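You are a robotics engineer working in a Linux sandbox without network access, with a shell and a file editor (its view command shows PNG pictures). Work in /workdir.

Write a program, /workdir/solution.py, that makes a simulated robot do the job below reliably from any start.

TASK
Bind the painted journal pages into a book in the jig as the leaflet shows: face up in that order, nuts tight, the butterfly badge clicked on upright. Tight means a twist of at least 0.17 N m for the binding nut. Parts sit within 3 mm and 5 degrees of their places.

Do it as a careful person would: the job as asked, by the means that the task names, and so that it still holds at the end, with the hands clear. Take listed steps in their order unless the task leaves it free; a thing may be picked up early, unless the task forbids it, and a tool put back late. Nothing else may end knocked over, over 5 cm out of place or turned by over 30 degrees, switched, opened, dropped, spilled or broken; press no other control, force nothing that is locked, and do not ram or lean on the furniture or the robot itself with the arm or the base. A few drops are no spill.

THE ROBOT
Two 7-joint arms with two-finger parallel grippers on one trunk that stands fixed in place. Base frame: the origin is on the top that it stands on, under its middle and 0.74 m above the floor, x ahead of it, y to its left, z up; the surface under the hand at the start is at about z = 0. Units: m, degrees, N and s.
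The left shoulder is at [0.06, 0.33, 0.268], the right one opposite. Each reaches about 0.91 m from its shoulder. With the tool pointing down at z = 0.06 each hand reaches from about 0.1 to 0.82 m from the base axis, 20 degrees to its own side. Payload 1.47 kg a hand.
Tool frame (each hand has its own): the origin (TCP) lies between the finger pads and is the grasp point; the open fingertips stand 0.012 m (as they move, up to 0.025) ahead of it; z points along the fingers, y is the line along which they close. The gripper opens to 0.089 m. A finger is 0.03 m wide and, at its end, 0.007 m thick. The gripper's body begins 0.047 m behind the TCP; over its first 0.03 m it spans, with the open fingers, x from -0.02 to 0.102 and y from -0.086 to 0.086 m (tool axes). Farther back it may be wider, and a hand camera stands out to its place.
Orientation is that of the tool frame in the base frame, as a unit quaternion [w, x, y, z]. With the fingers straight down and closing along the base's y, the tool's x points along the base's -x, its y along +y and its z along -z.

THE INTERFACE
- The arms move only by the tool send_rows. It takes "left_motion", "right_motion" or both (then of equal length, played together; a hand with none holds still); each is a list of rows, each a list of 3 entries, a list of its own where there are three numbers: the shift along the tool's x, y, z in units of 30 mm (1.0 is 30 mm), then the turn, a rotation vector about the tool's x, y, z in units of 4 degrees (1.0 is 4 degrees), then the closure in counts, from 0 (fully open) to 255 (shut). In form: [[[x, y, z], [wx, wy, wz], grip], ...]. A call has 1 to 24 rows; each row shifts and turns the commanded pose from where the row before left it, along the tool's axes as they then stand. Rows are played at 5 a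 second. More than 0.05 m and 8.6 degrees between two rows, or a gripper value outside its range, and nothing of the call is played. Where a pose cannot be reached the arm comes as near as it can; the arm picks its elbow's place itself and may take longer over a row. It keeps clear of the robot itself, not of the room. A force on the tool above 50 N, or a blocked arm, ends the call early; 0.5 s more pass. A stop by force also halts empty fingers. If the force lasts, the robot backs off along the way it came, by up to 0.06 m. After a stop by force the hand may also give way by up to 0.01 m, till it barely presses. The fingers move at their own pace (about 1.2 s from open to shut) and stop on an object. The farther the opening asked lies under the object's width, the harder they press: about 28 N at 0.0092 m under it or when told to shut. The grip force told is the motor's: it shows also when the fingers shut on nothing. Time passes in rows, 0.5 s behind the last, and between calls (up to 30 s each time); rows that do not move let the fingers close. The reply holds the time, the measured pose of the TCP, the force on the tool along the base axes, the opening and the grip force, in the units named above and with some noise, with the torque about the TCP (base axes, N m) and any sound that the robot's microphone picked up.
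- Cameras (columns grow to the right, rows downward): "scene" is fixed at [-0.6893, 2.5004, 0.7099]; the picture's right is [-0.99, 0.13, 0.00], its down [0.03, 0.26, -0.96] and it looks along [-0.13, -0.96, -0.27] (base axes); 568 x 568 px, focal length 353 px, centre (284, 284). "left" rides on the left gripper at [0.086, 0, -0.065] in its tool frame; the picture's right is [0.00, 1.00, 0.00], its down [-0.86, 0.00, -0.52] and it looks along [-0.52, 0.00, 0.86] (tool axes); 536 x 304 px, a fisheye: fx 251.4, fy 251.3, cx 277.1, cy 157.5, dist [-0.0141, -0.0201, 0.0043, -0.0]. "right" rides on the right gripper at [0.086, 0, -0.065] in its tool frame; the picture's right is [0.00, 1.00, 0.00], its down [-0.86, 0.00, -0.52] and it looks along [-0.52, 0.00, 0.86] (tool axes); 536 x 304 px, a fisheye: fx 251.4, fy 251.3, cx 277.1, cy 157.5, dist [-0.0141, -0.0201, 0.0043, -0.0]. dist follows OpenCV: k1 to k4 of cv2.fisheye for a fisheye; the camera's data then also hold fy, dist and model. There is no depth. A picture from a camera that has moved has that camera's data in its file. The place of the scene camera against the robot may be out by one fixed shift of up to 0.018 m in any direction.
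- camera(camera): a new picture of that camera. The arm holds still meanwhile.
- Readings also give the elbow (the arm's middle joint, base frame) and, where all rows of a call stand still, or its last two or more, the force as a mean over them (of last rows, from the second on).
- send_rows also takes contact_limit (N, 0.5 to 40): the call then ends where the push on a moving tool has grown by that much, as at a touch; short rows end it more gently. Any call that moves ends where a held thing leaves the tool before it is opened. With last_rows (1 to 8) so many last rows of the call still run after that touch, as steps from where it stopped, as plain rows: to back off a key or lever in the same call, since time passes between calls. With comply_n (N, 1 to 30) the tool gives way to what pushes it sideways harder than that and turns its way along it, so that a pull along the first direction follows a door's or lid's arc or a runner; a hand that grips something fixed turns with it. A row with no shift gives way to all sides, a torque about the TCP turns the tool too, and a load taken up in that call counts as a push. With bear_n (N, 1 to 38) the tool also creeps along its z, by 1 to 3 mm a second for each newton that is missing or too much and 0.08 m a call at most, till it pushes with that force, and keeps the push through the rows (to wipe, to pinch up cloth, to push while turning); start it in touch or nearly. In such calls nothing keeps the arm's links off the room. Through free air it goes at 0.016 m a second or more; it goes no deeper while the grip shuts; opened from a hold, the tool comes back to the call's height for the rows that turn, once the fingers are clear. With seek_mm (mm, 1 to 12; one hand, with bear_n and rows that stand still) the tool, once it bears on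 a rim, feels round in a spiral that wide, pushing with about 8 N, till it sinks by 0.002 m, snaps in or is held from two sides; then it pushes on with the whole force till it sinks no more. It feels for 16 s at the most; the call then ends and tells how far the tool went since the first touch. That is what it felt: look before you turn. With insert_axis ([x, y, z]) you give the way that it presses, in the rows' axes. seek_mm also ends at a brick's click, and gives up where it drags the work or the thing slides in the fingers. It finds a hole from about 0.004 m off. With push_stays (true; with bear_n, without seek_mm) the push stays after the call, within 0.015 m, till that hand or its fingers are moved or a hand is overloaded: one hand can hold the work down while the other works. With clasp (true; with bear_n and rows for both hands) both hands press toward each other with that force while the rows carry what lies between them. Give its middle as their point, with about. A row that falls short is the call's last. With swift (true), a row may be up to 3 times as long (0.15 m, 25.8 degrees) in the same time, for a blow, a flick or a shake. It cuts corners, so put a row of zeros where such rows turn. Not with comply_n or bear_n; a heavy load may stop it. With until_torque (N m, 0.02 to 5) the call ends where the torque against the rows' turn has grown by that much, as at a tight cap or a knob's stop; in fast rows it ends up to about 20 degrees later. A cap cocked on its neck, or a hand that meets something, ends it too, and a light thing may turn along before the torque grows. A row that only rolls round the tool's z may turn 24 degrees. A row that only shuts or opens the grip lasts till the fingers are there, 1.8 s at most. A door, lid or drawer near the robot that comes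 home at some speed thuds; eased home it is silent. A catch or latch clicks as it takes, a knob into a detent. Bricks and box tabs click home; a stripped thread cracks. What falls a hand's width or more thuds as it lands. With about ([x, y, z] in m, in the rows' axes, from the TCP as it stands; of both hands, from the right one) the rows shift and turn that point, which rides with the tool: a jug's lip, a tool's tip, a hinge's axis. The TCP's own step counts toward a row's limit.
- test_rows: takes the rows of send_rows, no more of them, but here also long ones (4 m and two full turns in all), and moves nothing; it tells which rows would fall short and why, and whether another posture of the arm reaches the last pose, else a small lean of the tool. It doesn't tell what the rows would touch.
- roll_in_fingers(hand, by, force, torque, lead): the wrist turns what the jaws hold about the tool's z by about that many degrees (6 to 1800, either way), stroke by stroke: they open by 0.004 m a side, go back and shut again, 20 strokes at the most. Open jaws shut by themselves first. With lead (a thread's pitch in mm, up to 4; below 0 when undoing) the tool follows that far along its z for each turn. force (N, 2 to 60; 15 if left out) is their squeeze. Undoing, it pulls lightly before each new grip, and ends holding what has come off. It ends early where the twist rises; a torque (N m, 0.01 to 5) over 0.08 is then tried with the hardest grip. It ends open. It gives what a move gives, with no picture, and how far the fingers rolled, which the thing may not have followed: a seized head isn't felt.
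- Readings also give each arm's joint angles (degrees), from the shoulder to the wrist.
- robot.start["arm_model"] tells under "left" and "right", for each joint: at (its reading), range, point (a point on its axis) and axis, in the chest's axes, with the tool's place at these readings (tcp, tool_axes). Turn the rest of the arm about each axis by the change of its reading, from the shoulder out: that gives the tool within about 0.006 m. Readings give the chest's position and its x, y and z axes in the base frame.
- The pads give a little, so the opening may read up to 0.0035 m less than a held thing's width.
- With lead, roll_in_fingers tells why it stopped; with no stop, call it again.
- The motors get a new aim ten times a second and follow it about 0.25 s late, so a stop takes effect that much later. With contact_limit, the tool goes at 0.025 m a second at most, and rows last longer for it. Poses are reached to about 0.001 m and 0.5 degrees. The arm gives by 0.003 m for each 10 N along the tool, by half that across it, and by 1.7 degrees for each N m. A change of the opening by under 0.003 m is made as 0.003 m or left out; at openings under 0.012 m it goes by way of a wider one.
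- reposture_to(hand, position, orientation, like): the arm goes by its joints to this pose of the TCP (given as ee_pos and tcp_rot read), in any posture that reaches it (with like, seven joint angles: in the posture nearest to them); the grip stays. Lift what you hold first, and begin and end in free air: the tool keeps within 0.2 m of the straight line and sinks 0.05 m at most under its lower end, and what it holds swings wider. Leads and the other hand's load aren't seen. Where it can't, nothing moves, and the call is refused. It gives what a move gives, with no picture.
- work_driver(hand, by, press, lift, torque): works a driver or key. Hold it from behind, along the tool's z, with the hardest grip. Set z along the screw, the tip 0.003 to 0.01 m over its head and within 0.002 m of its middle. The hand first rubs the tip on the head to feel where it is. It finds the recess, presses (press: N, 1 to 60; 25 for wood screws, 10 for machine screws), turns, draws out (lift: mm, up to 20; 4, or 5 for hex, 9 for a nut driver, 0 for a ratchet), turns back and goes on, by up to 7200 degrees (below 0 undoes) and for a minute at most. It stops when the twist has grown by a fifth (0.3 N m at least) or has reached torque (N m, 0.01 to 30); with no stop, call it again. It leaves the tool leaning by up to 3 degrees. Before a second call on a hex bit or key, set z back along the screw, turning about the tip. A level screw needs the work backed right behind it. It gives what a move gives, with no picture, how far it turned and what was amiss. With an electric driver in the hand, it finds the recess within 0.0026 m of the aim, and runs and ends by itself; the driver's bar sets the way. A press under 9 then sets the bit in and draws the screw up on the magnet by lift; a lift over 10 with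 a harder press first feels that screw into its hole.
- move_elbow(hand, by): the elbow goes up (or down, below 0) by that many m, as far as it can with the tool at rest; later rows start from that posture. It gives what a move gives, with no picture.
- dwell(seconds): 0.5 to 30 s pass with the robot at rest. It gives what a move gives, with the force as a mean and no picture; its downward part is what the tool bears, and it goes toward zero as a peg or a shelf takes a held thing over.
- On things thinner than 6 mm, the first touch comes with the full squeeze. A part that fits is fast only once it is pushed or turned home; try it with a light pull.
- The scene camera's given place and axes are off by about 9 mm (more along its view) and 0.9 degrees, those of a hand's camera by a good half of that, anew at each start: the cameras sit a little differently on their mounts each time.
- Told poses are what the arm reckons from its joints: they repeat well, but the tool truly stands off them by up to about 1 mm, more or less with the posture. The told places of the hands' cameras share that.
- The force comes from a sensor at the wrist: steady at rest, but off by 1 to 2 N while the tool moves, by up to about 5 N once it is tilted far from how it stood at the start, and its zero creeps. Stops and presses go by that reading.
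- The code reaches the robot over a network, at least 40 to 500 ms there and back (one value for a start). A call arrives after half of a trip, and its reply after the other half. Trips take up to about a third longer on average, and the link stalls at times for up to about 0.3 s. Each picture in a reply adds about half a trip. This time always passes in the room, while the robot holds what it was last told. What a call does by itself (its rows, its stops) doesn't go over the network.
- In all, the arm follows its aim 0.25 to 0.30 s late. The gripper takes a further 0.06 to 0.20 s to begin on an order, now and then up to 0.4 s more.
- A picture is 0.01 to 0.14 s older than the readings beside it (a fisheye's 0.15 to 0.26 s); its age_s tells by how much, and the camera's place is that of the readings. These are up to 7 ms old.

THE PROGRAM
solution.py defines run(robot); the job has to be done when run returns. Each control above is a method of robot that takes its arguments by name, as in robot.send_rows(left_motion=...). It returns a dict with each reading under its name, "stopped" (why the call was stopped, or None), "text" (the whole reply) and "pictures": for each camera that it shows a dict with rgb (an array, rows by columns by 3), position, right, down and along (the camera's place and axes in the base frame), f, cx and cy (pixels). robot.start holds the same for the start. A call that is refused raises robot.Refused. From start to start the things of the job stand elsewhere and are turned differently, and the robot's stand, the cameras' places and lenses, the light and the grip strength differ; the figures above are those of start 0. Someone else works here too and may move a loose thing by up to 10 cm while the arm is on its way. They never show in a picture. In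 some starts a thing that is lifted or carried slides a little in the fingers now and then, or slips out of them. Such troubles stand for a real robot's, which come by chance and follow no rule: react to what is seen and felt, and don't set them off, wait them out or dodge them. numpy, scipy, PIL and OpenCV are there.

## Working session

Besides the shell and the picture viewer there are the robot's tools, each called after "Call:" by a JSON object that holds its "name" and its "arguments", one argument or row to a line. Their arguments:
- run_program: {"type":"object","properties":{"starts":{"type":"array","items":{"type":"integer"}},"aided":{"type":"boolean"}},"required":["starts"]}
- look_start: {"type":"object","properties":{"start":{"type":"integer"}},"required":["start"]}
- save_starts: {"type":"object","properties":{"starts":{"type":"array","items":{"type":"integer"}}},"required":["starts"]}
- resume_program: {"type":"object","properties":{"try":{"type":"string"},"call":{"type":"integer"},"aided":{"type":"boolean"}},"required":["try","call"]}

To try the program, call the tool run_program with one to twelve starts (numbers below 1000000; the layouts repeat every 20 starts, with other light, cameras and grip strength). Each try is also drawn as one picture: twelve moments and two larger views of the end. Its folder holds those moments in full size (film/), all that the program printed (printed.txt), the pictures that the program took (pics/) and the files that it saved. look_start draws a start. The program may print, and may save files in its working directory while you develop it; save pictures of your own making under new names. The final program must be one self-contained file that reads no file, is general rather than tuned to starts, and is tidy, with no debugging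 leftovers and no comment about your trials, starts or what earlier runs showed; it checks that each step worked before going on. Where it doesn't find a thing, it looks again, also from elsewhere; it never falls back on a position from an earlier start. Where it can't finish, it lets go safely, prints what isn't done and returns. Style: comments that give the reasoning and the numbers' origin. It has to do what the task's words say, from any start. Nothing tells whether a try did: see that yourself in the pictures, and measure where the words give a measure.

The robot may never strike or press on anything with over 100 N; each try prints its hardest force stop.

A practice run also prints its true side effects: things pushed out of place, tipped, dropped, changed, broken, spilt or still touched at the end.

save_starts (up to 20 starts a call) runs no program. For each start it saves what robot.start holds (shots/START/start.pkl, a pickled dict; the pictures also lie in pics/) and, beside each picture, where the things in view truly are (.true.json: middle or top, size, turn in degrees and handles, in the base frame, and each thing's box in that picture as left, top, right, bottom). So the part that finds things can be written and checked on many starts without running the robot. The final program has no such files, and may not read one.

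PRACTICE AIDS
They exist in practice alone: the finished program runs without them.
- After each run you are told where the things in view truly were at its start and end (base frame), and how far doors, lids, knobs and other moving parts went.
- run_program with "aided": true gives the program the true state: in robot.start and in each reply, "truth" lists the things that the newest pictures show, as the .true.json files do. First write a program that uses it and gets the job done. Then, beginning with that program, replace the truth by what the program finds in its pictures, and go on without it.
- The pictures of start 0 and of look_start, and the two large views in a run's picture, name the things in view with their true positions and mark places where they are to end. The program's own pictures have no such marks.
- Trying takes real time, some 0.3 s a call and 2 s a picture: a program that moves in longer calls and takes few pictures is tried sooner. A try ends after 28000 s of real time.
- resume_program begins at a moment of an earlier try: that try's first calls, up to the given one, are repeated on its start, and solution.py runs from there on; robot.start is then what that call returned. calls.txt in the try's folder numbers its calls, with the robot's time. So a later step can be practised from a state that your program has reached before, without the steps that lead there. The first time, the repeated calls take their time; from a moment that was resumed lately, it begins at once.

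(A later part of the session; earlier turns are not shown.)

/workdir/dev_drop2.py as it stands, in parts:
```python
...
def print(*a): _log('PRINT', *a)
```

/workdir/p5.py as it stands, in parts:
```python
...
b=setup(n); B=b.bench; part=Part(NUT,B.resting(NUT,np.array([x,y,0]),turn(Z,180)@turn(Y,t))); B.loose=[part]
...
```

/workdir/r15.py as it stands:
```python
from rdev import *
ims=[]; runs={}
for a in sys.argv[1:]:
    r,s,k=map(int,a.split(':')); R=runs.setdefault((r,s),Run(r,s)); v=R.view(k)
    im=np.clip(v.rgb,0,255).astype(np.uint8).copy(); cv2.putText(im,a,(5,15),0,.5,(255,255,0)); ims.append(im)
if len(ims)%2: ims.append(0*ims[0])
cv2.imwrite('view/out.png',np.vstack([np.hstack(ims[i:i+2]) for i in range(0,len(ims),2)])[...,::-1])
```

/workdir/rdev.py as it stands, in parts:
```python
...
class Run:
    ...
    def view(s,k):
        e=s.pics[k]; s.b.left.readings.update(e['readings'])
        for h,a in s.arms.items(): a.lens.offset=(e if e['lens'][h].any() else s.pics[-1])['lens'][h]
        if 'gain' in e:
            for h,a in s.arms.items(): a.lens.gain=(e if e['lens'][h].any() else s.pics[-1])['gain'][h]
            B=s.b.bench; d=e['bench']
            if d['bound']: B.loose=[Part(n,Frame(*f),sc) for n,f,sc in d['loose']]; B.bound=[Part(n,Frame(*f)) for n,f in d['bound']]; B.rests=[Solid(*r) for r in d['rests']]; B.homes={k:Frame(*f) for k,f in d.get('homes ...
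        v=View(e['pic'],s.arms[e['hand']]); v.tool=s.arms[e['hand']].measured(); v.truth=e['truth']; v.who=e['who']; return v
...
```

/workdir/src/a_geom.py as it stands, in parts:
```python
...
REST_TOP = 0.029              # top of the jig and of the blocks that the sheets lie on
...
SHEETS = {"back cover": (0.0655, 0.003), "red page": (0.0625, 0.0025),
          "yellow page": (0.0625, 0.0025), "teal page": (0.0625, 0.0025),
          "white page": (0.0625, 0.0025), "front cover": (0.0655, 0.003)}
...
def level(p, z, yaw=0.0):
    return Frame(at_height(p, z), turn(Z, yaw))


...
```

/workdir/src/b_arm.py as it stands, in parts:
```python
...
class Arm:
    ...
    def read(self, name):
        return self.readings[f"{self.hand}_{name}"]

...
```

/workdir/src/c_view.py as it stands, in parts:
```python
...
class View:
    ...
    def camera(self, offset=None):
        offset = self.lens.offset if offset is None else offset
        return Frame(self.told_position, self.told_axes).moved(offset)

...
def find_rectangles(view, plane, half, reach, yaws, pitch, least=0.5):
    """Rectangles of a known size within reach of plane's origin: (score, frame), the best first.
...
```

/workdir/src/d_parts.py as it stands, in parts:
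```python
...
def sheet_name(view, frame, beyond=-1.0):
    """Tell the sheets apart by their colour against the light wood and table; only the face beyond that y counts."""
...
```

```bash
cd /workdir && cat rdev.py; cat dev_tail.py | head -120; head -70 runs/035_start195/log.txt | grep -v " repost\| send_r\| dwell" | cut -c1-220
```

```text
import pickle,glob,sys,types,json,time
exec(''.join(open(f).read() for f in sorted(glob.glob('/workdir/src/*.py'))))
np.set_printoptions(precision=4,suppress=True,linewidth=190)
exec(open('/workdir/vdev.py').read().split("def sid(f)")[1].split('\n',1)[1].replace('def cal(','def _cal('))
class Run:
    def __init__(s,run,start):
        s.D=pickle.load(open(f'/workdir/runs/{run:03d}_start{start}/data.pkl','rb')); s.pics=s.D['pics']
        s.b=Binder(types.SimpleNamespace(start=s.D['start'])); s.arms=dict(left=s.b.left,right=s.b.right)
        if s.D['jig']: s.b.bench.jig=Frame(*s.D['jig']); s.b.book={s.arms[h]:Frame(*f) for h,f in s.D['book'].items() if f}; s.b.bench.bound=[Part('back cover',level(s.D['jig'][0],.032))]
    def view(s,k):
        e=s.pics[k]; s.b.left.readings.update(e['readings'])
        for h,a in s.arms.items(): a.lens.offset=(e if e['lens'][h].any() else s.pics[-1])['lens'][h]
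        if 'gain' in e:
            for h,a in s.arms.items(): a.lens.gain=(e if e['lens'][h].any() else s.pics[-1])['gain'][h]
            B=s.b.bench; d=e['bench']
            if d['bound']: B.loose=[Part(n,Frame(*f),sc) for n,f,sc in d['loose']]; B.bound=[Part(n,Frame(*f)) for n,f in d['bound']]; B.rests=[Solid(*r) for r in d['rests']]; B.homes={k:Frame(*f) for k,f in d.get('homes',{}).items()}
        v=View(e['pic'],s.arms[e['hand']]); v.tool=s.arms[e['hand']].measured(); v.truth=e['truth']; v.who=e['who']; return v
def tr(v,name): return [t for t in v.truth if name in t['name']]
def edges_img(v,outline,F,reach=2,sc=2.5):
    local,target,across,w,free=find_edges(v,outline,F,v.lens.offset,reach); px=v.project(F.point(local))
    big=cv2.resize(np.clip(v.rgb*(.6+.4*v.free[...,None]),0,255).astype(np.uint8),None,fx=sc,fy=sc,interpolation=cv2.INTER_CUBIC)
    for p,t,ww,f in zip(px,target,w,free):
        if not f: continue
        q=lambda p:tuple(int(round(x)) for x in (p+.5)*sc-.5)
        cv2.circle(big,q(p),1,(0,255,0),-1)
        if ww>.3: cv2.line(big,q(p),q(p+(t-p)*6),(0,0,255),1)
    return big


# ---- development logging (not part of the final program)
import pickle as _pickle, builtins as _builtins, sys as _sys, time as _time
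np.set_printoptions(precision=4, suppress=True, linewidth=200)
_LOG = open('log.txt', 'w'); _STATE = dict(t=0, n=0, truth=[]); _PICS = []
def _log(*a): _builtins.print('%4d %6.1f' % (_STATE['n'], _STATE['t']), *a, file=_LOG, flush=True)
def print(*a): _builtins.print('[%d]' % _STATE['t'], *a); _log('PRINT', *a)
def _caller():
    f = _sys._getframe(2); names = []
    while f:
        if isinstance(f.f_locals.get('self'), Binder) and f.f_code.co_name not in ('attempt',) and f.f_code.co_name[0] != '_': names.append(f.f_code.co_name)
        f = f.f_back
    return '<'.join(names[:2])
def _tr(t): return '%s %s y%s t%s z%s' % (t['name'][:6], t['centre'], t['yaw'], t['tilt'], t['foot_top_z'])
def _dump(B): return dict(loose=[(p.name, tuple(p.frame), p.score) for p in B.loose], bound=[(p.name, tuple(p.frame)) for p in B.bound], homes={k: tuple(p) for k, p in B.homes.items()}, rests=[(r.centre, r.half, r.R) for r in B.rests])
class _Proxy:
    def __init__(s, robot): s._r = robot; s.start = robot.start; s.Refused = robot.Refused; s.readings = dict(robot.start)
    def __getattr__(s, name):
        def call(**kw):
            _STATE['n'] += 1
            try: r = getattr(s._r, name)(**kw)
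            except s.Refused as e: _log(_caller(), name, 'REFUSED', str(e)[:160]); raise
            s.readings.update(r); _STATE['t'] = r.get('time', _STATE['t'])
            if 'truth' in r: _STATE['truth'] = [t for t in r['truth'] if 'yaw' in t]
            h = kw.get('hand') or kw.get('camera') or ('left' if 'left_motion' in kw else 'right')
            extra = [l for l in r['text'].split('\n') if l and not l.startswith(('left_', 'right_', 'time', 'chest', 'left joints', 'right joints', 'truth'))]
            R = s.readings
            if name == 'test_rows': _log(_caller(), name, r['text'][:200].replace('\n', ' ')) if 'fall short' in r['text'] else 0
            elif name == 'camera':
                _PICS.append(dict(n=_STATE['n'], who=_caller(), hand=h, pic=r['pictures'][h], truth=_STATE['truth'], readings={k: R[k] for k in R if k.startswith(('left', 'right'))},
                                  gain={a.hand: a.lens.gain.copy() for a in (_STATE['b'].left, _STATE['b'].right)}, bench=_dump(_STATE['b'].bench), lens={a.hand: a.lens.offset.copy() for a in (_STATE['b'].left, _STATE['b'].right)}))
                _log(_caller(), 'camera', h, '#%d' % (len(_PICS) - 1))
            elif name != 'dwell':
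                _log(_caller(), name[:6], h[0], {k: v for k, v in kw.items() if k in ('contact_limit', 'bear_n', 'seek_mm')} or '', R[h + '_ee_pos'], 'w', R[h + '_grip_width'], 'F', R[h + '_force'],
                     np.round(R[h + '_joint angles']).astype(int).tolist() if name[0] == 'r' or 'short' in r['text'] else '', extra or '')
            return r
        return call
_fit = fit
def fit(views, outline, frame, spread, *a, **k):
    r = _fit(views, outline, frame, spread, *a, **k); F = r[0]
    near = [t for t in _STATE['truth'] if np.linalg.norm(np.array(t['centre'][:2]) - F.p[:2]) < .012 and 'board' not in t['name']]
    near = sorted(near, key=lambda t: abs(t['centre'][2] - F.p[2] + .003))[:1]
    _log('    fit', _caller(), F.p, 'y%.1f tilt%.1f sh%.2f' % (F.yaw, np.degrees(np.arccos(min(1, F.R[2, 2]))), r[1]), '| TRUE' * len(near), *map(_tr, near))
    return r
_sp = sheet_pose
def sheet_pose(views, name, near):
    global fit
    keep, fit = fit, _fit
    try: F = _sp(views, name, near)
    finally: fit = keep
    t = [t for t in _STATE['truth'] if name.split()[0] in t['name']]
    _log('    pose', name, F and '%s y%.1f tilt%.1f' % (F.point([0, 0, -.00125]), F.yaw, np.degrees(np.arccos(min(1, F.R[2, 2])))), '| TRUE', *map(_tr, t))
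    return F
_init = Binder.__init__
def _init2(self, robot): _STATE['b'] = self; _init(self, robot)
Binder.__init__ = _init2
_run = run
def run(robot):
    try: _run(_Proxy(robot))
    finally:
        b = _STATE['b']
        _pickle.dump(dict(pics=_PICS, start={k: v for k, v in robot.start.items() if k != 'pictures'}, jig=b.bench.jig and tuple(b.bench.jig),
                          book={a.hand: f and tuple(f) for a, f in b.book.items()}), open('data.pkl', 'wb'))
   8    9.1 take_survey<find_everything camera left #0
  13   13.2 take_survey<find_everything camera left #1
  18   21.1 take_survey<find_everything camera left #2
  23   26.6 take_survey<find_everything camera left #3
  31   34.8 take_survey<find_everything camera right #4
  36   44.3 take_survey<find_everything camera right #5
  41   50.0 take_survey<find_everything camera right #6
  46   55.7 take_survey<find_everything camera right #7
  51   68.3 calibrate_over<find_everything camera right #8
  54   71.3 calibrate_over<find_everything camera right #9
  57   74.4 calibrate_over<find_everything camera right #10
  60   77.6 calibrate_over<find_everything camera right #11
  60   77.6     fit calibrate_over<find_everything [0.2825 0.0889 0.024 ] y0.2 tilt0.5 sh0.97 | TRUE back c [0.286, 0.08, 0.044] y-90.0 t0 z[0.029, 0.06]
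  60   77.6     fit calibrate_over<find_everything [0.2777 0.0757 0.0242] y0.2 tilt0.7 sh0.99 | TRUE back c [0.286, 0.08, 0.044] y-90.0 t0 z[0.029, 0.06]
  60   77.6     fit calibrate_over<find_everything [0.2908 0.0708 0.0241] y0.2 tilt0.7 sh0.99 | TRUE back c [0.286, 0.08, 0.044] y-90.0 t0 z[0.029, 0.06]
  60   77.6     fit calibrate_over<find_everything [0.2957 0.0841 0.0241] y0.2 tilt0.8 sh0.97 | TRUE back c [0.286, 0.08, 0.044] y-90.0 t0 z[0.029, 0.06]
  60   77.6     fit calibrate_over<find_everything [0.2867 0.0799 0.032 ] y0.1 tilt0.0 sh0.98 | TRUE back c [0.286, 0.08, 0.044] y-90.0 t0 z[0.029, 0.06]
  60   77.6     fit calibrate_over<find_everything [0.2867 0.0799 0.032 ] y-0.1 tilt0.0 sh0.99 | TRUE back c [0.286, 0.08, 0.044] y-90.0 t0 z[0.029, 0.06]
  60   77.6     fit calibrate_over<find_everything [0.2878 0.0791 0.06  ] y0.3 tilt0.0 sh0.63 | TRUE back c [0.286, 0.08, 0.044] y-90.0 t0 z[0.029, 0.06]
  60   77.6     fit calibrate_over<find_everything [0.2872 0.08   0.06  ] y-0.1 tilt0.0 sh1.00 | TRUE back c [0.286, 0.08, 0.044] y-90.0 t0 z[0.029, 0.06]
  60   77.6     fit calibrate_over<find_everything [0.2862 0.0803 0.06  ] y-0.5 tilt0.0 sh0.99 | TRUE back c [0.286, 0.08, 0.044] y-90.0 t0 z[0.029, 0.06]
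  60   77.6     fit calibrate_over<find_everything [0.2867 0.08   0.06  ] y-0.0 tilt0.0 sh0.93 | TRUE back c [0.286, 0.08, 0.044] y-90.0 t0 z[0.029, 0.06]
  69   91.2 calibrate_over<find_everything camera left #12
  72   94.2 calibrate_over<find_everything camera left #13
  75   97.3 calibrate_over<find_everything camera left #14
  78  100.3 calibrate_over<find_everything camera left #15
  78  100.3     fit calibrate_over<find_everything [0.2921 0.0794 0.0271] y-0.5 tilt0.4 sh0.97 | TRUE back c [0.286, 0.08, 0.044] y-90.0 t0 z[0.029, 0.06]
  78  100.3     fit calibrate_over<find_everything [0.286  0.0869 0.0271] y-0.6 tilt0.2 sh0.97 | TRUE back c [0.286, 0.08, 0.044] y-90.0 t0 z[0.029, 0.06]
  78  100.3     fit calibrate_over<find_everything [0.2787 0.0808 0.027 ] y-0.5 tilt0.4 sh0.99 | TRUE back c [0.286, 0.08, 0.044] y-90.0 t0 z[0.029, 0.06]
  78  100.3     fit calibrate_over<find_everything [0.2849 0.0737 0.0273] y-0.6 tilt0.5 sh0.99 | TRUE back c [0.286, 0.08, 0.044] y-90.0 t0 z[0.029, 0.06]
  78  100.3     fit calibrate_over<find_everything [0.2855 0.0802 0.032 ] y-0.6 tilt0.0 sh0.98 | TRUE back c [0.286, 0.08, 0.044] y-90.0 t0 z[0.029, 0.06]
  78  100.3     fit calibrate_over<find_everything [0.2854 0.0801 0.032 ] y-0.0 tilt0.0 sh0.92 | TRUE back c [0.286, 0.08, 0.044] y-90.0 t0 z[0.029, 0.06]
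  78  100.3     fit calibrate_over<find_everything [0.2851 0.0799 0.06  ] y-0.2 tilt0.0 sh0.75 | TRUE back c [0.286, 0.08, 0.044] y-90.0 t0 z[0.029, 0.06]
  78  100.3     fit calibrate_over<find_everything [0.2873 0.0795 0.06  ] y1.3 tilt0.0 sh0.45 | TRUE back c [0.286, 0.08, 0.044] y-90.0 t0 z[0.029, 0.06]
  78  100.3     fit calibrate_over<find_everything [0.2859 0.0803 0.06  ] y-0.2 tilt0.0 sh0.96 | TRUE back c [0.286, 0.08, 0.044] y-90.0 t0 z[0.029, 0.06]
  78  100.3     fit calibrate_over<find_everything [0.285  0.0806 0.06  ] y-0.6 tilt0.0 sh0.85 | TRUE back c [0.286, 0.08, 0.044] y-90.0 t0 z[0.029, 0.06]
  78  100.3     fit find_everything [0.3306 0.081  0.009 ] y-0.0 tilt0.0 sh0.34 
```

```bash
cd /workdir && python3 r15.py 35:195:0 35:195:1 35:195:4 35:195:5 35:195:23 35:195:24
```

```text
(no output)
```

View /workdir/view/out.png

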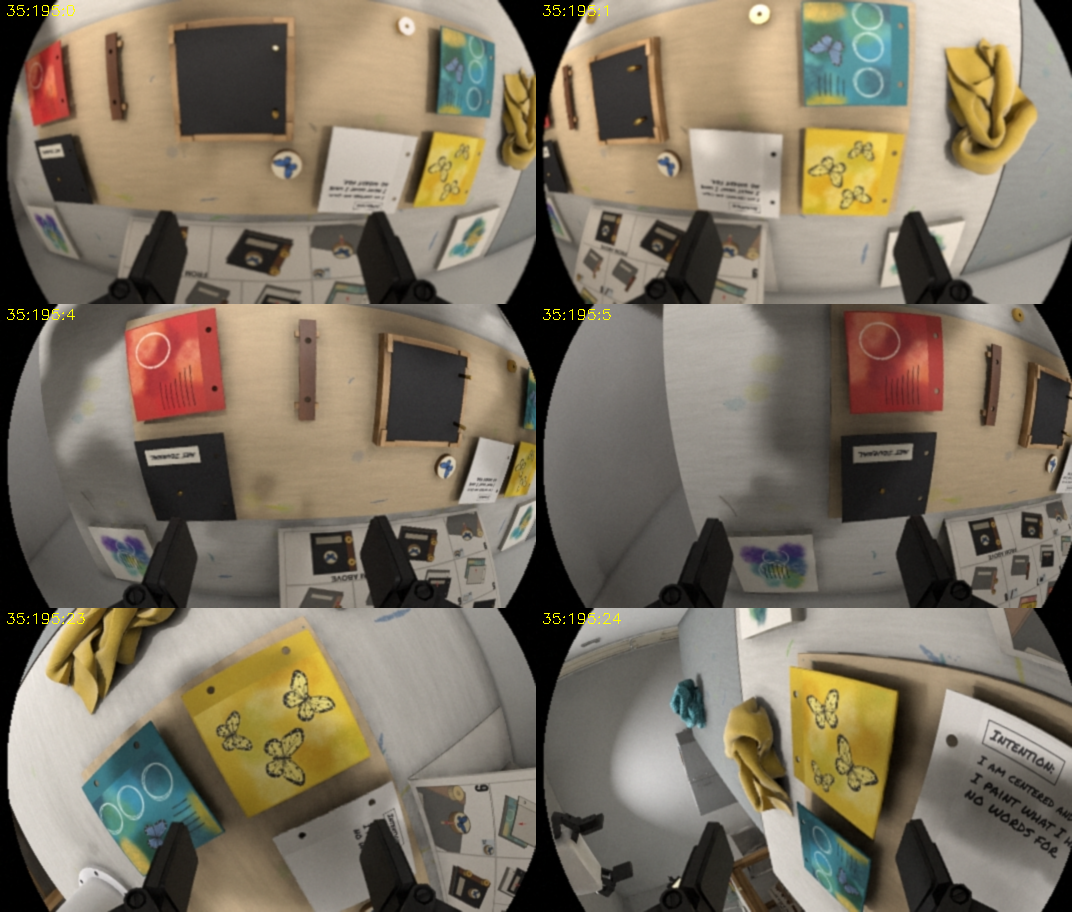

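```bash
cd /workdir && cat > r30.py <<'E'
import sys; sys.argv=['x']
exec(open('rdev.py').read())
R=Run(35,195); v=R.view(23); b=R.b
for p in b.bench.loose: print(p.name,p.frame.p,round(p.frame.yaw,1),round(p.score,2))
for k in range(8):
    v=R.view(k); b.bench.loose=[]
    half,thick=SHEETS['white page']
    plane=level(v.camera().p,REST_TOP+thick,b.bench.jig.yaw)
    f=find_rectangles(v,plane,np.full(2,half),np.array([.22,.3]),np.arange(-20,21,2.5),.002,.4)
    print(k,[(round(s,2),F.p[:2].round(3).tolist(),sheet_name(v,F)) for s,F in f][:8])
E
python3 r30.py; cat src/d_parts.py
```

```text
yellow page [0.4089 0.4138 0.0315] -2.5 0.82
teal page [0.254  0.4137 0.0315] 2.5 0.79
front cover [ 0.4091 -0.2551  0.032 ] 2.5 0.74
spine strip [ 0.265  -0.0979  0.014 ] 0.0 1.14
nut [ 0.1333 -0.0168  0.011 ] 0.0 1.5
nut [0.2035 0.3004 0.02  ] 0.0 1.4
badge [0.399  0.1481 0.02  ] 0.0 1.33
0 [(np.float32(0.8), [0.407, 0.414], 'yellow page'), (np.float32(0.74), [0.253, 0.414], 'teal page'), (np.float32(0.69), [0.285, 0.08], 'back cover'), (np.float32(0.65), [0.406, 0.388], 'yellow page'), (np.float32(0.63), [0.281, 0.414], 'teal page'), (np.float32(0.61), [0.378, 0.415], 'yellow page'), (np.float32(0.59), [0.409, 0.259], 'white page'), (np.float32(0.55), [0.303, 0.414], 'teal page')]
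1 [(np.float32(0.82), [0.409, 0.414], 'yellow page'), (np.float32(0.79), [0.254, 0.414], 'teal page'), (np.float32(0.73), [0.286, 0.08], 'back cover'), (np.float32(0.68), [0.282, 0.414], 'teal page'), (np.float32(0.68), [0.407, 0.385], 'yellow page'), (np.float32(0.64), [0.377, 0.415], 'yellow page'), (np.float32(0.58), [0.282, 0.599], 'yellow page'), (np.float32(0.58), [0.408, 0.259], 'white page')]
2 [(np.float32(0.73), [0.253, 0.412], 'teal page'), (np.float32(0.62), [0.282, 0.414], 'teal page'), (np.float32(0.54), [0.256, -0.246], 'red page'), (np.float32(0.54), [0.282, 0.08], 'back cover'), (np.float32(0.53), [0.252, 0.39], 'teal page'), (np.float32(0.51), [0.243, -0.131], None), (np.float32(0.5), [0.266, 0.411], 'teal page'), (np.float32(0.5), [0.301, 0.414], 'teal page')]
3 [(np.float32(0.79), [0.254, 0.414], 'teal page'), (np.float32(0.66), [0.283, 0.415], 'teal page'), (np.float32(0.58), [0.302, 0.416], 'teal page'), (np.float32(0.58), [0.253, 0.429], 'teal page'), (np.float32(0.57), [0.319, 0.417], None), (np.float32(0.55), [0.282, 0.613], 'yellow page'), (np.float32(0.53), [0.255, 0.384], 'teal page'), (np.float32(0.52), [0.287, 0.6], 'yellow page')]
4 [(np.float32(0.83), [0.253, -0.255], 'red page'), (np.float32(0.69), [0.286, 0.08], 'back cover'), (np.float32(0.66), [0.281, -0.253], 'red page'), (np.float32(0.56), [0.286, 0.066], 'front cover'), (np.float32(0.56), [0.311, -0.252], 'red page'), (np.float32(0.56), [0.296, -0.254], 'red page'), (np.float32(0.55), [0.254, -0.278], 'red page'), (np.float32(0.49), [0.266, -0.256], 'red page')]
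5 [(np.float32(0.84), [0.253, -0.256], 'red page'), (np.float32(0.66), [0.254, -0.276], 'red page'), (np.float32(0.64), [0.281, -0.255], 'red page'), (np.float32(0.57), [0.248, -0.18], None), (np.float32(0.57), [0.296, -0.254], 'red page'), (np.float32(0.54), [0.312, -0.254], 'red page'), (np.float32(0.52), [0.252, -0.236], 'red page'), (np.float32(0.52), [0.282, -0.275], 'red page')]
6 [(np.float32(0.83), [0.252, -0.255], 'red page'), (np.float32(0.7), [0.286, 0.079], 'back cover'), (np.float32(0.67), [0.282, -0.253], 'red page'), (np.float32(0.54), [0.255, -0.278], 'red page'), (np.float32(0.54), [0.286, 0.066], 'front cover'), (np.float32(0.5), [0.296, -0.255], 'red page'), (np.float32(0.48), [0.218, -0.257], 'red page'), (np.float32(0.48), [0.255, -0.291], 'red page')]
7 [(np.float32(0.81), [0.254, -0.256], 'red page'), (np.float32(0.64), [0.282, -0.252], 'red page'), (np.float32(0.6), [0.255, -0.278], 'red page'), (np.float32(0.58), [0.25, -0.185], None), (np.float32(0.55), [0.311, -0.252], 'red page'), (np.float32(0.54), [0.297, -0.254], 'red page'), (np.float32(0.52), [0.249, -0.171], None), (np.float32(0.52), [0.268, -0.256], 'red page')]


# ---------------------------------------------------------------------------------------------
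# Finding the parts
# ---------------------------------------------------------------------------------------------
def calibrate(views, near, more_views):
    """Find the camera's true offset from pictures of the back cover with the wrist rolled between them.

    The cover's size and height are known, so each picture tells where the camera was against it;
    only one offset makes the cover come out at the same place in all. Returns that place, or None.
    The board around it shows the colour cast.
    """
    half, thick = SHEETS["back cover"]
    top = REST_TOP + thick
    outline = outline_of("back cover")
    seen = []
    for view in views:
        # A camera that sits higher than told makes the cover seem lower, so try several heights.
        found = [item for dz in np.arange(-0.027, 0.028, 0.003) for item in find_rectangles(
            view, level(near.p, top + dz, near.yaw), np.full(2, half), np.full(2, 0.035), (-1.5, 0, 1.5), 0.002)]
        if not found:
            return None
        best = max(found, key=lambda item: item[0])[1]
        seen.append(fit([view], outline, best, np.array([0.005, 0.005, 0.005, 0.01, 0.01, 0.02]))[0])
    cover = level(np.mean([frame.p for frame in seen], 0), top, np.mean([frame.yaw for frame in seen]))
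    lens = views[0].lens
    lens.offset[:3] += np.mean([(cover.p - frame.p) @ view.told_axes for view, frame in zip(views, seen)], 0)
    lens_spread = np.array([0.005] * 3 + [0.01] * 3)
    cover, share, lens.offset = fit(views, outline, cover, flat_spread(0.01, 3), lens_spread, (4, 3, 2, 1.5))
    if share < 0.6:
        return None
    # Rolling cannot tell a turned cover from a camera turned round the wrist; views from elsewhere can.
    cover, _, lens.offset = fit(views + more_views, outline, cover, flat_spread(0.002, 1), lens_spread, (3, 2, 2))
    wood = np.median(np.vstack([patch(view, level(cover.p, BOARD_TOP), disc_points(0.11, 0.125)) for view in views + more_views]), 0)
    lens.gain *= WOOD * wood[1] / wood
    return cover


def disc_points(inner, outer, centre=(0, 0)):
    return np.vstack([circle(radius, centre=centre).points for radius in np.linspace(inner, outer, 3)])


def hole_darkness(view, frame, centre, radius):
    """By what share the darkest spot near centre is darker than the face around it."""
    spot, face = (patch(view, frame, disc_points(*span, centre)) for span in ((0, radius), (radius + 0.003, radius + 0.005)))
    if len(spot) < 48 or len(face) < 24:
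        return 0.0
    return 1 - np.percentile(spot.mean(1), 15) / np.percentile(face.mean(1) + 1, 30)


def brown(colour):
    """Which tints are the strip's: it is redder than the covers, and less yellow for its red than any wood."""
    red, yellow = colour[..., 1], colour[..., 2]
    return (red > 0.11) & (red < 0.45) & (red - 0.6 * yellow > 0.025)


def is_brown(view, frame):
    face = patch(view, frame, np.array(list(product(np.linspace(-0.025, 0.025, 11), (-0.004, 0, 0.004)))))
    return len(face) > 10 and bool(brown(tints(np.median(face, 0))))


def sheet_name(view, frame, beyond=-1.0):
    """Tell the sheets apart by their colour against the light wood and table; only the face beyond that y counts."""
    grid = np.array(list(product(np.linspace(-0.1, 0.1, 41), repeat=2)))
    reach = np.abs(grid).max(1)
    inside = grid[(reach < 0.058) & (grid[:, 1] > beyond)]
    face, around = patch(view, frame, inside), patch(view, frame, grid[reach > 0.08])
    if len(face) < 0.45 * len(inside) or len(around) < 100:
        return None
    red, green, blue = np.median(face, 0)
    light = np.percentile(around.mean(1), 70)
    if red > 1.7 * green:
        return "red page"
    if green > 1.3 * red:
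        return "teal page"
    if blue < 0.5 * green:
        return "yellow page"
    if max(red, green, blue) < 0.6 * light:
        label = np.mean(face.mean(1) > (red + green + blue) / 3 + 0.3 * light)
        return "front cover" if label > 0.03 else "back cover"
    return "white page" if blue > 0.82 * red else None


def spine_shows(view, frame, name):
    """Whether the strip along the spine has that sheet's colour. The sheet below has the same outline, but
    never the same colour. The front cover's label does not reach this far."""
    return sheet_name(view, frame, beyond=0.038) in (name, name.replace("front", "back"))


def silhouettes(view, name, plane, reach, pitch=0.001):
    """Convex outlines, as points on the plane, of the patches with a nut's or the strip's colour and size."""
    shortest, longest = (0.018, 0.04) if name == NUT else (0.09, 0.17)   # with room for perspective
    rgb, free, grid = view.flat(plane, np.asarray(reach) + 0.6 * longest, pitch)
    if not free.any():
        return []
    if name == NUT:   # brass is far yellower than the wood
        yellow = tints(rgb)[..., 2]
        mask = np.uint8(free & (yellow > max(np.percentile(yellow[free], 75), 0.25) + 0.28))
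    else:   # thin brown lines are the red page's edge, or grain
        mask = np.uint8(free & brown(cv2.GaussianBlur(tints(rgb), (0, 0), 0.0007 / pitch)))
        mask = cv2.morphologyEx(mask, cv2.MORPH_OPEN, np.ones((round(0.003 / pitch) | 1,) * 2, np.uint8))
    gap = round(0.006 / pitch) | 1   # a highlight may cut the patch in two
    mask = cv2.morphologyEx(mask, cv2.MORPH_CLOSE, np.ones((gap, gap), np.uint8))
    outlines = []
    for line in cv2.findContours(mask, cv2.RETR_EXTERNAL, cv2.CHAIN_APPROX_SIMPLE)[0]:
        hull = cv2.convexHull(line)[:, 0]
        width, length = pitch * np.sort(cv2.minAreaRect(hull)[1])
        if shortest < length < longest and width < 0.033 and cv2.contourArea(hull) * pitch ** 2 > 0.0002:
            outlines.append(plane.point(grid[hull[:, 1], hull[:, 0]]))
    return outlines


def find_nuts(view, plane, reach):
    """Nuts: (score, frame). Where their top mirrors a lamp the hole shows; else they look brass."""
    found = []
    for score, frame in find_discs(view, plane, NUT_RADIUS, reach, 0.6):
        face, around = (patch(view, frame, disc_points(*span)) for span in ((0.005, 0.010), (0.018, 0.024)))
        if len(face) < 40 or len(around) < 24:
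            continue
        (_, red, yellow), ground = tints(np.median(face, 0)), tints(np.median(around, 0))
        dark = hole_darkness(view, frame, (0, 0), 0.003)
        if (yellow > ground[2] + 0.3 or dark > 0.4) and -0.1 < red < 0.6:
            found.append((score + max(dark, 0.4), frame))
    return found


GUESS = 0.5   # a score below that of any part that shows with the outline it has when it lies flat


def guess_by_colour(view, name, plane, reach):
    """Nuts or strips that may lie aslant or stand on edge: (score, frame), with x along their length."""
    found = []
    for line in silhouettes(view, name, plane, reach):
        corners = cv2.boxPoints(cv2.minAreaRect(np.float32(line[:, :2])))
        longer = max(np.diff(corners, axis=0), key=np.linalg.norm)
        found.append((GUESS, level(corners.mean(0), plane.p[2] + SMALL_PARTS[name][1] / 2, heading(longer))))
    return found


def extent(name, ways):
    """How far a small part reaches from its middle along unit vectors that are given in its own axes."""
    width, height = SMALL_PARTS[name]
    across = np.abs(ways[..., :2]) @ STRIP_HALF if name == STRIP else width / 2 * np.hypot(ways[..., 0], ways[..., 1])
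    return across + height / 2 * np.abs(ways[..., 2])


def silhouette_pose(views, name, near):
    """The frame of a nut or strip that lies anyhow, by its silhouettes in two views; None if they do not fit.

    Each tangent of a silhouette gives a plane through the camera that touches the part. For given
    axes, that is linear in the part's middle; so all axes are tried. A nut's y comes out level.
    """
    normals, offsets = [], []
    for view in views:
        outlines = silhouettes(view, name, near, (0.015, 0.015), 0.0005)
        if not outlines:
            return None
        outline, camera = min(outlines, key=lambda points: np.linalg.norm(points.mean(0) - near.p)), view.camera().p
        for way in circle(1, count=24).normals @ near.R[:, :2].T:
            normal = np.cross(np.cross(Z, way), camera - outline[np.argmax(outline @ way)])
            normals.append(normal / np.linalg.norm(normal))
            offsets.append(normals[-1] @ camera)
    angles = (range(0, 360, 5), range(0, 91, 5), [0]) if name == NUT else (range(-10, 11), range(-40, 41, 2), range(-80, 91, 10))
    turns = near.R @ Rotation.from_euler("ZYX", list(product(*angles)), degrees=True).as_matrix()
    wanted = np.array(offsets) - extent(name, np.array(normals) @ turns)
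    # The fourth unknown is by how much the blur widens the silhouettes.
    system = np.column_stack([normals, np.ones(len(normals))])
    middles, misfits = np.linalg.lstsq(system, wanted.T, rcond=None)[:2]
    best = np.argmin(misfits)
    if np.sqrt(misfits[best] / len(normals)) > (0.0007 if name == NUT else 0.002):
        return None
    return Frame(middles[:3, best] + SMALL_PARTS[name][1] / 2 * turns[best][:, 2], turns[best])


def strip_pose(views, near, grounds):
    """The same for the strip. If it lies flat at one of those heights, its edges tell its place more exactly."""
    frame = silhouette_pose(views, STRIP, near)
    if frame is None or abs(frame.R[2, 0]) > 0.06 or abs(frame.R[2, 1]) > 0.4:
        return frame
    starts = [level(frame.p, ground + STRIP_THICK, frame.yaw) for ground in grounds if abs(ground + STRIP_THICK - frame.p[2]) < 0.005]
    flat = [fit(views, outline_of(STRIP), start, flat_spread(0.003, 2)) for start in starts]
    return next((better for better, share, _ in flat if share > 0.55), frame)


def blueness(rgb):
    return np.clip(-tints(rgb)[..., 2], 0, 0.5) * 2


def find_badges(view, plane, reach):
    """Badges: (score, frame). A light disc with a blue butterfly that leaves its rim free."""
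    found = []
    for score, frame in find_discs(view, plane, BADGE_FACE, reach, 0.45):
        middle, rim = (patch(view, frame, disc_points(*span)) for span in ((0.004, 0.010), (0.017, 0.0185)))
        if len(middle) > 40 and len(rim) > 24:
            blue = blueness(middle).mean() - blueness(np.median(rim, 0))
            if blue > 0.3:
                found.append((score + blue, frame))
    return found


def find_strips(view, plane, reach, yaws=range(-90, 90, 3), pitch=0.002):
    """Spine strips that lie flat: (score, frame). On its blocks, the holes of a strip show dark."""
    return [(score + max(0, min(hole_darkness(view, frame, (x, 0), HOLE_RADIUS) for x in (-HOLE_ALONG, HOLE_ALONG))), frame)
            for score, frame in find_rectangles(view, plane, STRIP_HALF, reach, yaws, pitch, 0.55) if is_brown(view, frame)]


def outline_of(name):
    if name == "back cover":   # the jig's fences hide its corners, and the posts its holes
        return rectangle(np.full(2, SHEETS[name][0]), SHEETS[name][1], share=0.6)
    if name == NUT:
        return circle(NUT_RADIUS, NUT_HEIGHT, count=32)
    if name == BADGE:
        return circle(BADGE_FACE, count=48)
    if name == STRIP:
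        half, thick, across = STRIP_HALF, STRIP_THICK, 0.0
    else:
        half, thick, across = np.full(2, SHEETS[name][0]), SHEETS[name][1], HOLE_ACROSS
    return rectangle(half, thick) + hole(HOLE_RADIUS, (-HOLE_ALONG, across)) + hole(HOLE_RADIUS, (HOLE_ALONG, across))


def find_sheets_anyhow(view, name, centre, reach):
    """Guesses at a fallen sheet, which may be turned and tilted; on a coarse grid it still passes for a square."""
    found = [item for z in (0.012, 0.024, 0.036, 0.048) for item in find_rectangles(
        view, level(centre, z), np.full(2, SHEETS[name][0]), reach, np.arange(-45, 45, 4), 0.004)]
    return [(GUESS * score, frame) for score, frame in strongest(found, 0.012)[:40] if sheet_name(view, frame) == name]


def sheet_pose(views, name, guesses):
    """The frame of a sheet that lies anyhow, face up, by its edges in two views; None if they do not show."""
    half, thick = SHEETS[name]
    camera = views[0].camera().p
    tilts = [np.eye(3)] + [turn(turn(Z, way) @ X, tilt) for tilt in (7, 14, 21, 28) for way in range(0, 360, 30)]

    def squares(near, heights, tilts, reach, yaws, pitch):
        found = []
        for z, tilt in product(heights, tilts):
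            plane = Frame(camera + (near.p - camera) * (camera[2] - z) / (camera[2] - near.p[2]), tilt @ turn(Z, near.yaw))
            found += find_rectangles(views[0], plane, np.full(2, half), np.full(2, reach), yaws, pitch, 0.4)[:1]
        return [frame for _, frame in sorted(found, key=lambda item: -item[0]) if sheet_name(views[0], frame) == name]

    starts = []
    for near in guesses:   # first roughly at any turn, then finely
        rough = squares(near, (0.02, 0.035, 0.05), tilts[:1] + tilts[13:25:2] + tilts[37:], 0.028, np.arange(-45, 45, 5), 0.004)
        starts += squares((*rough, near)[0], np.arange(0.012, 0.066, 0.006), tilts, 0.016, (-6, -3, 0, 3, 6), 0.002)[:12]
    if not starts:
        return None
    spread = np.array([0.005, 0.005, 0.005, 0.1, 0.1, 0.05])
    square = best_fit(views, rectangle(np.full(2, half), thick), starts, spread, (5, 3, 2, 1.5))[0]
    # The holes tell which of the four edges is the spine.
    quarters = [Frame(square.p, square.R @ turn(Z, 90 * k)) for k in range(4)]
    frame, share, _ = best_fit(views, outline_of(name), quarters, spread, (2, 1.5))
    return frame if share > 0.5 else None


def fit_posts(views, book):
    """Where the book's middle lies by the posts, or None if they do not show.

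    Only the far side of a post's top stands out against the cover; the near side runs into its shank.
    The brass glitters, so its edge is sought from outside, like that of a hole.
    """
    rims = hole(POST_RADIUS, (-HOLE_ALONG, HOLE_ACROSS), 32) + hole(POST_RADIUS, (HOLE_ALONG, HOLE_ACROSS), 32)
    start, frames = level(book.p, POST_TOP, book.yaw), []
    for view in views:
        to_camera = start.local(view.camera().p)[:2] - rims.points
        far = np.sum(to_camera * rims.normals, 1) > 0.2 * np.linalg.norm(to_camera, axis=1)
        frame, share, _ = fit([view], Outline(*[column[far] for column in rims]), start, flat_spread(0.002, 1), reaches=(4, 3, 2))
        if share > 0.5:
            frames.append(frame)
    if not frames:
        return None
    return level(np.mean([frame.p for frame in frames], 0), POST_TOP, np.mean([frame.yaw for frame in frames]))


def butterfly_heading(view, frame):
    """The frame turned so that its x points where the butterfly's head does.

    The butterfly's mirror line gives the direction; its fore wings reach out farther than the hind
    ones, which tells head from tail.
    """
    count, radii = 720, np.arange(0.002, 0.0175, 0.0005)
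    ways = circle(1, count=count).normals

    def mirror_line(middle):
        colour = tints(view.sample(view.project(Frame(middle, frame.R).point(radii[:, None, None] * ways)))[0])
        face = np.median(colour[colour[..., 0] >= np.percentile(colour[..., 0], 70)], 0)
        wings = np.minimum(np.linalg.norm(colour - face, axis=-1), 0.5) * np.sqrt(radii[:, None])
        # A ring folded onto itself about the angle a gives the ring's convolution with itself at 2a.
        folded = np.fft.irfft((np.fft.rfft(wings) ** 2).sum(0))
        line = np.argmax(folded) * 180 / count
        forward = wings[radii > 0.012].sum(0) @ ways @ turn(Z, line)[:2, 0] > 0
        return folded.max() / np.sum(wings ** 2), frame.R @ turn(Z, line if forward else line + 180)

    # Half a millimetre beside the true line, the angle comes out 2 degrees off; so the line is sought sideways, too.
    across = mirror_line(frame.p)[1][:, 1]
    lines = [mirror_line(frame.p + aside * across) for aside in np.linspace(-0.001, 0.001, 11)]
    return Frame(frame.p, max(lines, key=lambda line: line[0])[1])


def find_back_cover(views):
    """Roughly where the back cover lies, by cameras that are not calibrated yet and may be 2 cm off."""
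    half, thick = SHEETS["back cover"]
    seen = {"back cover": [], "front cover": []}
    for view in views:
        found = [item for dz in np.arange(-0.024, 0.025, 0.008) for item in find_rectangles(
            view, level(view.camera().p, REST_TOP + thick + dz), np.full(2, half), np.array([0.15, 0.2]), np.arange(-9, 10, 3), 0.002, 0.7)]
        for score, frame in strongest(found, 0.07):
            seen.get(sheet_name(view, frame), []).append((score, frame))
    # With its label hidden, the front cover looks the same.
    fronts = [frame.p for _, frame in seen["front cover"]]
    backs = [item for item in seen["back cover"] if all(np.linalg.norm((item[1].p - p)[:2]) > 0.06 for p in fronts)]
    return max(backs, key=lambda item: item[0])[1] if backs else None
```

```bash
cd /workdir && cat src/c_view.py; ls runs | awk -F_ '{print $1}' | uniq -c | tail -16; du -sh runs; df -h /workdir | tail -1
```

```text
# ---------------------------------------------------------------------------------------------
# Pictures
# ---------------------------------------------------------------------------------------------
class Lens:
    """What a hand's camera gets wrong."""

    def __init__(self):
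        self.reset()

    def reset(self):
        self.offset = np.zeros(6)             # from its told place: shift (m) and turn (rad), in its own axes
        self.gain = np.ones(3, np.float32)    # takes out its colour cast and that of the light


class View:
    """A hand camera's picture, with the means to go between it and the base frame."""

    def __init__(self, picture, arm):
        self.lens = arm.lens
        self.told_position = np.array(picture["position"], float)
        self.told_axes = np.array([picture["right"], picture["down"], picture["along"]], float).T
        self.focal = np.array([picture["f"], picture["fy"]])
        self.middle = np.array([picture["cx"], picture["cy"]])
        self.distortion = np.array(picture["dist"], float)
        self.rgb = cv2.GaussianBlur(np.asarray(picture["rgb"], np.float32), (0, 0), 0.6)
        self.free = self.unblocked(arm)

    def camera(self, offset=None):
        offset = self.lens.offset if offset is None else offset
        return Frame(self.told_position, self.told_axes).moved(offset)

    def project(self, points, offset=None):
        q = self.camera(offset).local(points)
        radius = np.hypot(q[..., 0], q[..., 1]) + 1e-12
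        angle = np.arctan2(radius, q[..., 2])
        bent = angle * np.polyval([*self.distortion[::-1], 1], angle ** 2)
        return self.middle + self.focal * q[..., :2] * (bent / radius)[..., None]

    def unblocked(self, arm):
        """1 where the picture shows the scene, 0 on the robot and outside the lens's circle."""
        free = np.zeros(self.rgb.shape[:2], np.uint8)
        cv2.circle(free, tuple(int(v) for v in self.middle), int(self.focal[0]), 1, -1)
        hand = arm.measured()
        for finger in finger_points(hand.opening):
            for part in (finger[:40], finger[32:]):
                hull = cv2.convexHull(np.int32(self.project(hand.p + part @ hand.R.T)))
                cv2.fillPoly(free, [hull], 0)
                cv2.polylines(free, [hull], True, 0, 9)
        for some_arm, count in ((arm, FROM_WRIST.start), (arm.other, None)):
            points, radii = some_arm.chain.balls(some_arm.joints()[None])
            for point, radius in zip(points[0, :count], radii):
                q = self.camera().local(point)
                if q[2] > radius:
                    size = self.focal[0] * np.arcsin(radius / np.linalg.norm(q))
                    cv2.circle(free, tuple(int(v) for v in self.project(point)), int(size), 0, -1)
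        return free.astype(np.float32)

    def sample(self, pixels):
        """Colours at an array (rows, columns, 2) of pixels, and whether each shows the scene."""
        u, v = np.float32(np.moveaxis(pixels, -1, 0))
        return (cv2.remap(self.rgb, u, v, cv2.INTER_CUBIC, borderMode=cv2.BORDER_REPLICATE) * self.lens.gain,
                cv2.remap(self.free, u, v, cv2.INTER_LINEAR) > 0.99)

    def flat(self, plane, half, pitch):
        """The picture laid onto a plane: [i, j] shows plane.point((grid_x[i], grid_y[j]))."""
        grid = np.stack(np.meshgrid(*[np.arange(-round(h / pitch), round(h / pitch) + 1) * pitch for h in half],
                                    indexing="ij"), -1)
        return (*self.sample(self.project(plane.point(grid))), grid)


def tints(rgb):
    """Log brightness, redness and yellowness. A shadow changes only the first, so it weighs less."""
    r, g, b = np.moveaxis(np.log(np.maximum(rgb, 0) + 12), -1, 0)
    return np.stack([0.5 * (r + g + b) / 3, r - g, (r + g) / 2 - b], -1).astype(np.float32)


def peaks(score, least, apart):
    """Indices of the local maxima above least, the highest first."""
    top = cv2.dilate(score, np.ones((apart, apart), np.uint8))
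    return sorted(map(tuple, np.argwhere((score >= top) & (score > least))), key=lambda i: -score[i])


def find_rectangles(view, plane, half, reach, yaws, pitch, least=0.5):
    """Rectangles of a known size within reach of plane's origin: (score, frame), the best first.

    Each side counts in three pieces, and each piece up to 1 by the step in colour across it: that
    way one strong edge is not enough, and a piece that is hidden does little harm.
    """
    found = []
    size = np.round(np.array(half) / pitch).astype(int)
    for yaw in yaws:
        frame = Frame(plane.p, plane.R @ turn(Z, yaw))
        span = np.abs(turn(Z, yaw)[:2, :2]) @ reach + half + 3 * pitch
        rgb, free, grid = view.flat(frame, span, pitch)
        colour = tints(rgb)
        score, pieces = 0, 0
        for axis in (0, 1):
            step = np.roll(colour, 1, axis) - np.roll(colour, -1, axis)
            step *= (np.roll(free, 1, axis) & np.roll(free, -1, axis))[..., None]
            count = 3 if size[1 - axis] > size[axis] / 2 else 1
            length = 2 * size[1 - axis] // count
            mean = cv2.blur(step, (length, 1) if axis == 0 else (1, length))
            strength = np.linalg.norm(mean, axis=-1)
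            strength /= strength + 0.1
            for side, along in product((-1, 1), np.arange(count) - count // 2):
                score = score + np.roll(strength, (side * size[axis], along * length), (axis, 1 - axis))
                pieces += 1
        inner = (slice(size[0] + 2, -size[0] - 2), slice(size[1] + 2, -size[1] - 2))
        score, grid = score[inner] / pieces, grid[inner]
        found += [(score[i], Frame(frame.point(grid[i]), frame.R)) for i in peaks(score, least, 9)]
    return strongest(found, 0.012)


def find_discs(view, plane, radius, reach, least=0.3):
    """Discs of a known size within reach of plane's origin: (score, frame), the best first.

    An edge counts as far as it runs round the middle, so that mere pattern scores little.
    """
    pitch = 0.001
    rgb, free, grid = view.flat(plane, np.asarray(reach) + radius + 3 * pitch, pitch)
    colour = cv2.GaussianBlur(tints(rgb), (0, 0), 0.8)
    dx, dy = (np.roll(colour, 1, axis) - np.roll(colour, -1, axis) for axis in (0, 1))
    xx, xy, yy = (np.sum(a * b, -1) * free for a, b in ((dx, dx), (dx, dy), (dy, dy)))
    score, normals = 0, circle(radius, count=24).normals
    for c, s in normals:
        radial = np.sqrt(np.abs(c * c * xx + 2 * c * s * xy + s * s * yy))
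        strength = np.maximum(radial - np.sqrt(np.abs(xx + yy - radial ** 2)), 0)
        shift = (-round(radius * c / pitch), -round(radius * s / pitch))
        score = score + np.roll(strength / (strength + 0.04), shift, (0, 1))
    rim = round(radius / pitch) + 2
    inner = (slice(rim, -rim),) * 2
    score, grid = np.float32(score * free / len(normals))[inner], grid[inner]
    return [(score[i], Frame(plane.point(grid[i]), plane.R)) for i in peaks(score, least, 11)]


def strongest(found, apart):
    kept = []
    for item in sorted(found, key=lambda item: -item[0]):
        if all(np.linalg.norm(item[1].p - other[1].p) > apart for other in kept):
            kept.append(item)
    return kept


class Outline(NamedTuple):
    """Points on the edges of a part's top face, their outward normals, and the depth of the wall below."""
    points: np.ndarray
    normals: np.ndarray
    walls: np.ndarray

    def __add__(self, other):
        return Outline(*[np.concatenate(pair) for pair in zip(self, other)])

    def seen_from(self, frame, camera):
        """The points in the base frame; where a wall faces the camera, its foot is the edge seen."""
        facing = np.sum((frame.local(camera)[:2] - self.points) * self.normals, 1) > 0
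        return np.column_stack([self.points, -self.walls * facing])


def rectangle(half, wall, share=0.9):
    points, normals = [], []
    for axis, side in product((0, 1), (-1, 1)):
        for s in np.linspace(-share, share, max(4, int(half[1 - axis] / 0.0025))):
            points.append(np.roll([side * half[axis], s * half[1 - axis]], axis))
            normals.append(np.roll([side, 0], axis))
    return Outline(np.array(points), np.array(normals, float), np.full(len(points), wall))


def circle(radius, wall=0.0, centre=(0, 0), count=16):
    angles = np.arange(count) * 2 * np.pi / count
    normals = np.column_stack([np.cos(angles), np.sin(angles)])
    return Outline(centre + radius * normals, normals, np.full(count, wall))


def hole(radius, centre=(0, 0), count=16):
    """Seen from above, a hole's edge is its upper rim all round; the normals point into it."""
    rim = circle(radius, 0.0, centre, count)
    return rim._replace(normals=-rim.normals)


def find_edges(view, outline, frame, offset, reach):
    """Look across the outline, up to reach pixels to each side, for the edge that it stands for.

    Coming from the part's own face, that is the first clear edge: stronger ones may lie behind it.
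    """
    local = outline.seen_from(frame, view.camera(offset).p)
    pixels = view.project(frame.point(local), offset)
    tangents = np.column_stack([-outline.normals[:, 1], outline.normals[:, 0], 0 * outline.walls])
    along = view.project(frame.point(local + 0.001 * tangents), offset) - pixels
    across = along[:, ::-1] * [-1, 1] / np.linalg.norm(along, axis=1, keepdims=True)
    steps = np.arange(-reach - 1, reach + 1.1, 0.5)
    rgb, free = view.sample(pixels[:, None] + steps[:, None] * across[:, None])
    slope = np.linalg.norm(rgb[:, 2:] - rgb[:, :-2], axis=-1)
    before, peak, after = slope[:, :-2], slope[:, 1:-1], slope[:, 2:]
    faint = 0.04 * np.median(view.rgb)   # about twice the grain
    clear = (peak >= before) & (peak >= after) & (peak > np.maximum(faint, 0.3 * slope.max(1, keepdims=True)))
    first = np.argmax(clear, 1)
    before, peak, after = (a[np.arange(len(first)), first] for a in (before, peak, after))
    found = free.all(1) & clear.any(1)
    shift = steps[first + 2] + 0.25 * found * (after - before) / (2 * peak - before - after + 1e-6)
    return local, pixels + shift[:, None] * across, across, found * peak ** 2 / (peak ** 2 + faint ** 2), free.all(1)


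def fit(views, outline, frame, spread, lens_spread=None, reaches=(4, 2, 1.5)):
    """Lay an outline onto the edges in the views, starting from frame.

    spread holds how far the six numbers of the pose may be off (0: known). With lens_spread the
    camera's offset is found, too. Returns the frame, the share of the visible outline that lies
    on an edge, and the offset.
    """
    scale = np.concatenate([spread, np.zeros(6) if lens_spread is None else lens_spread])
    first_offset, x = views[0].lens.offset, np.zeros(12)

    def state(x):
        return frame.moved((x * scale)[:6]), first_offset + (x * scale)[6:]

    def misses(x, edges):
        pose, offset = state(x)
        return np.concatenate([np.sum((view.project(pose.point(local), offset) - target) * across, 1)
                               for view, (local, target, across, _, _) in zip(views, edges)])

    for reach in reaches:
        edges = [find_edges(view, outline, *state(x), reach) for view in views]
        weight = np.concatenate([edge[3] for edge in edges])
        for _ in range(4):
            miss = misses(x, edges)
            J = np.column_stack([(misses(x + 1e-3 * e, edges) - miss) / 1e-3 if s else 0 * miss
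                                 for e, s in zip(np.eye(12), scale)])
            # Half a pixel of scatter; points far off the rest lie on some other edge.
            w = weight / 0.5 ** 2 / (1 + (miss / (reach / 3)) ** 2) ** 2
            x = x - np.linalg.solve(J.T @ (w[:, None] * J) + np.eye(12), J.T @ (w * miss) + x)
    visible = sum(edge[4].sum() for edge in edges)
    share = np.sum(weight * (np.abs(misses(x, edges)) < 0.8)) / max(visible, len(weight) / 2)
    return state(x)[0], share, state(x)[1]


def best_fit(views, outline, starts, spread, reaches):
    return max((fit(views, outline, start, spread, reaches=reaches) for start in starts), key=lambda result: result[1])


def flat_spread(shift, degrees):
    return np.array([shift, shift, 0, 0, 0, np.radians(degrees)])


def patch(view, frame, points):
    """The colours at points of a frame's plane, as far as they are visible."""
    rgb, free = view.sample(view.project(frame.point(points)).reshape(1, -1, 2))
    return rgb[free]
      2 020
     12 021
      3 022
      3 023
      1 024
      1 025
      8 026
      1 027
     10 028
     12 029
      8 030
      8 031
      8 032
     12 033
      2 034
     10 035
5.1G	runs
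/dev/vda        252G  6.5G   75G   8% /
```

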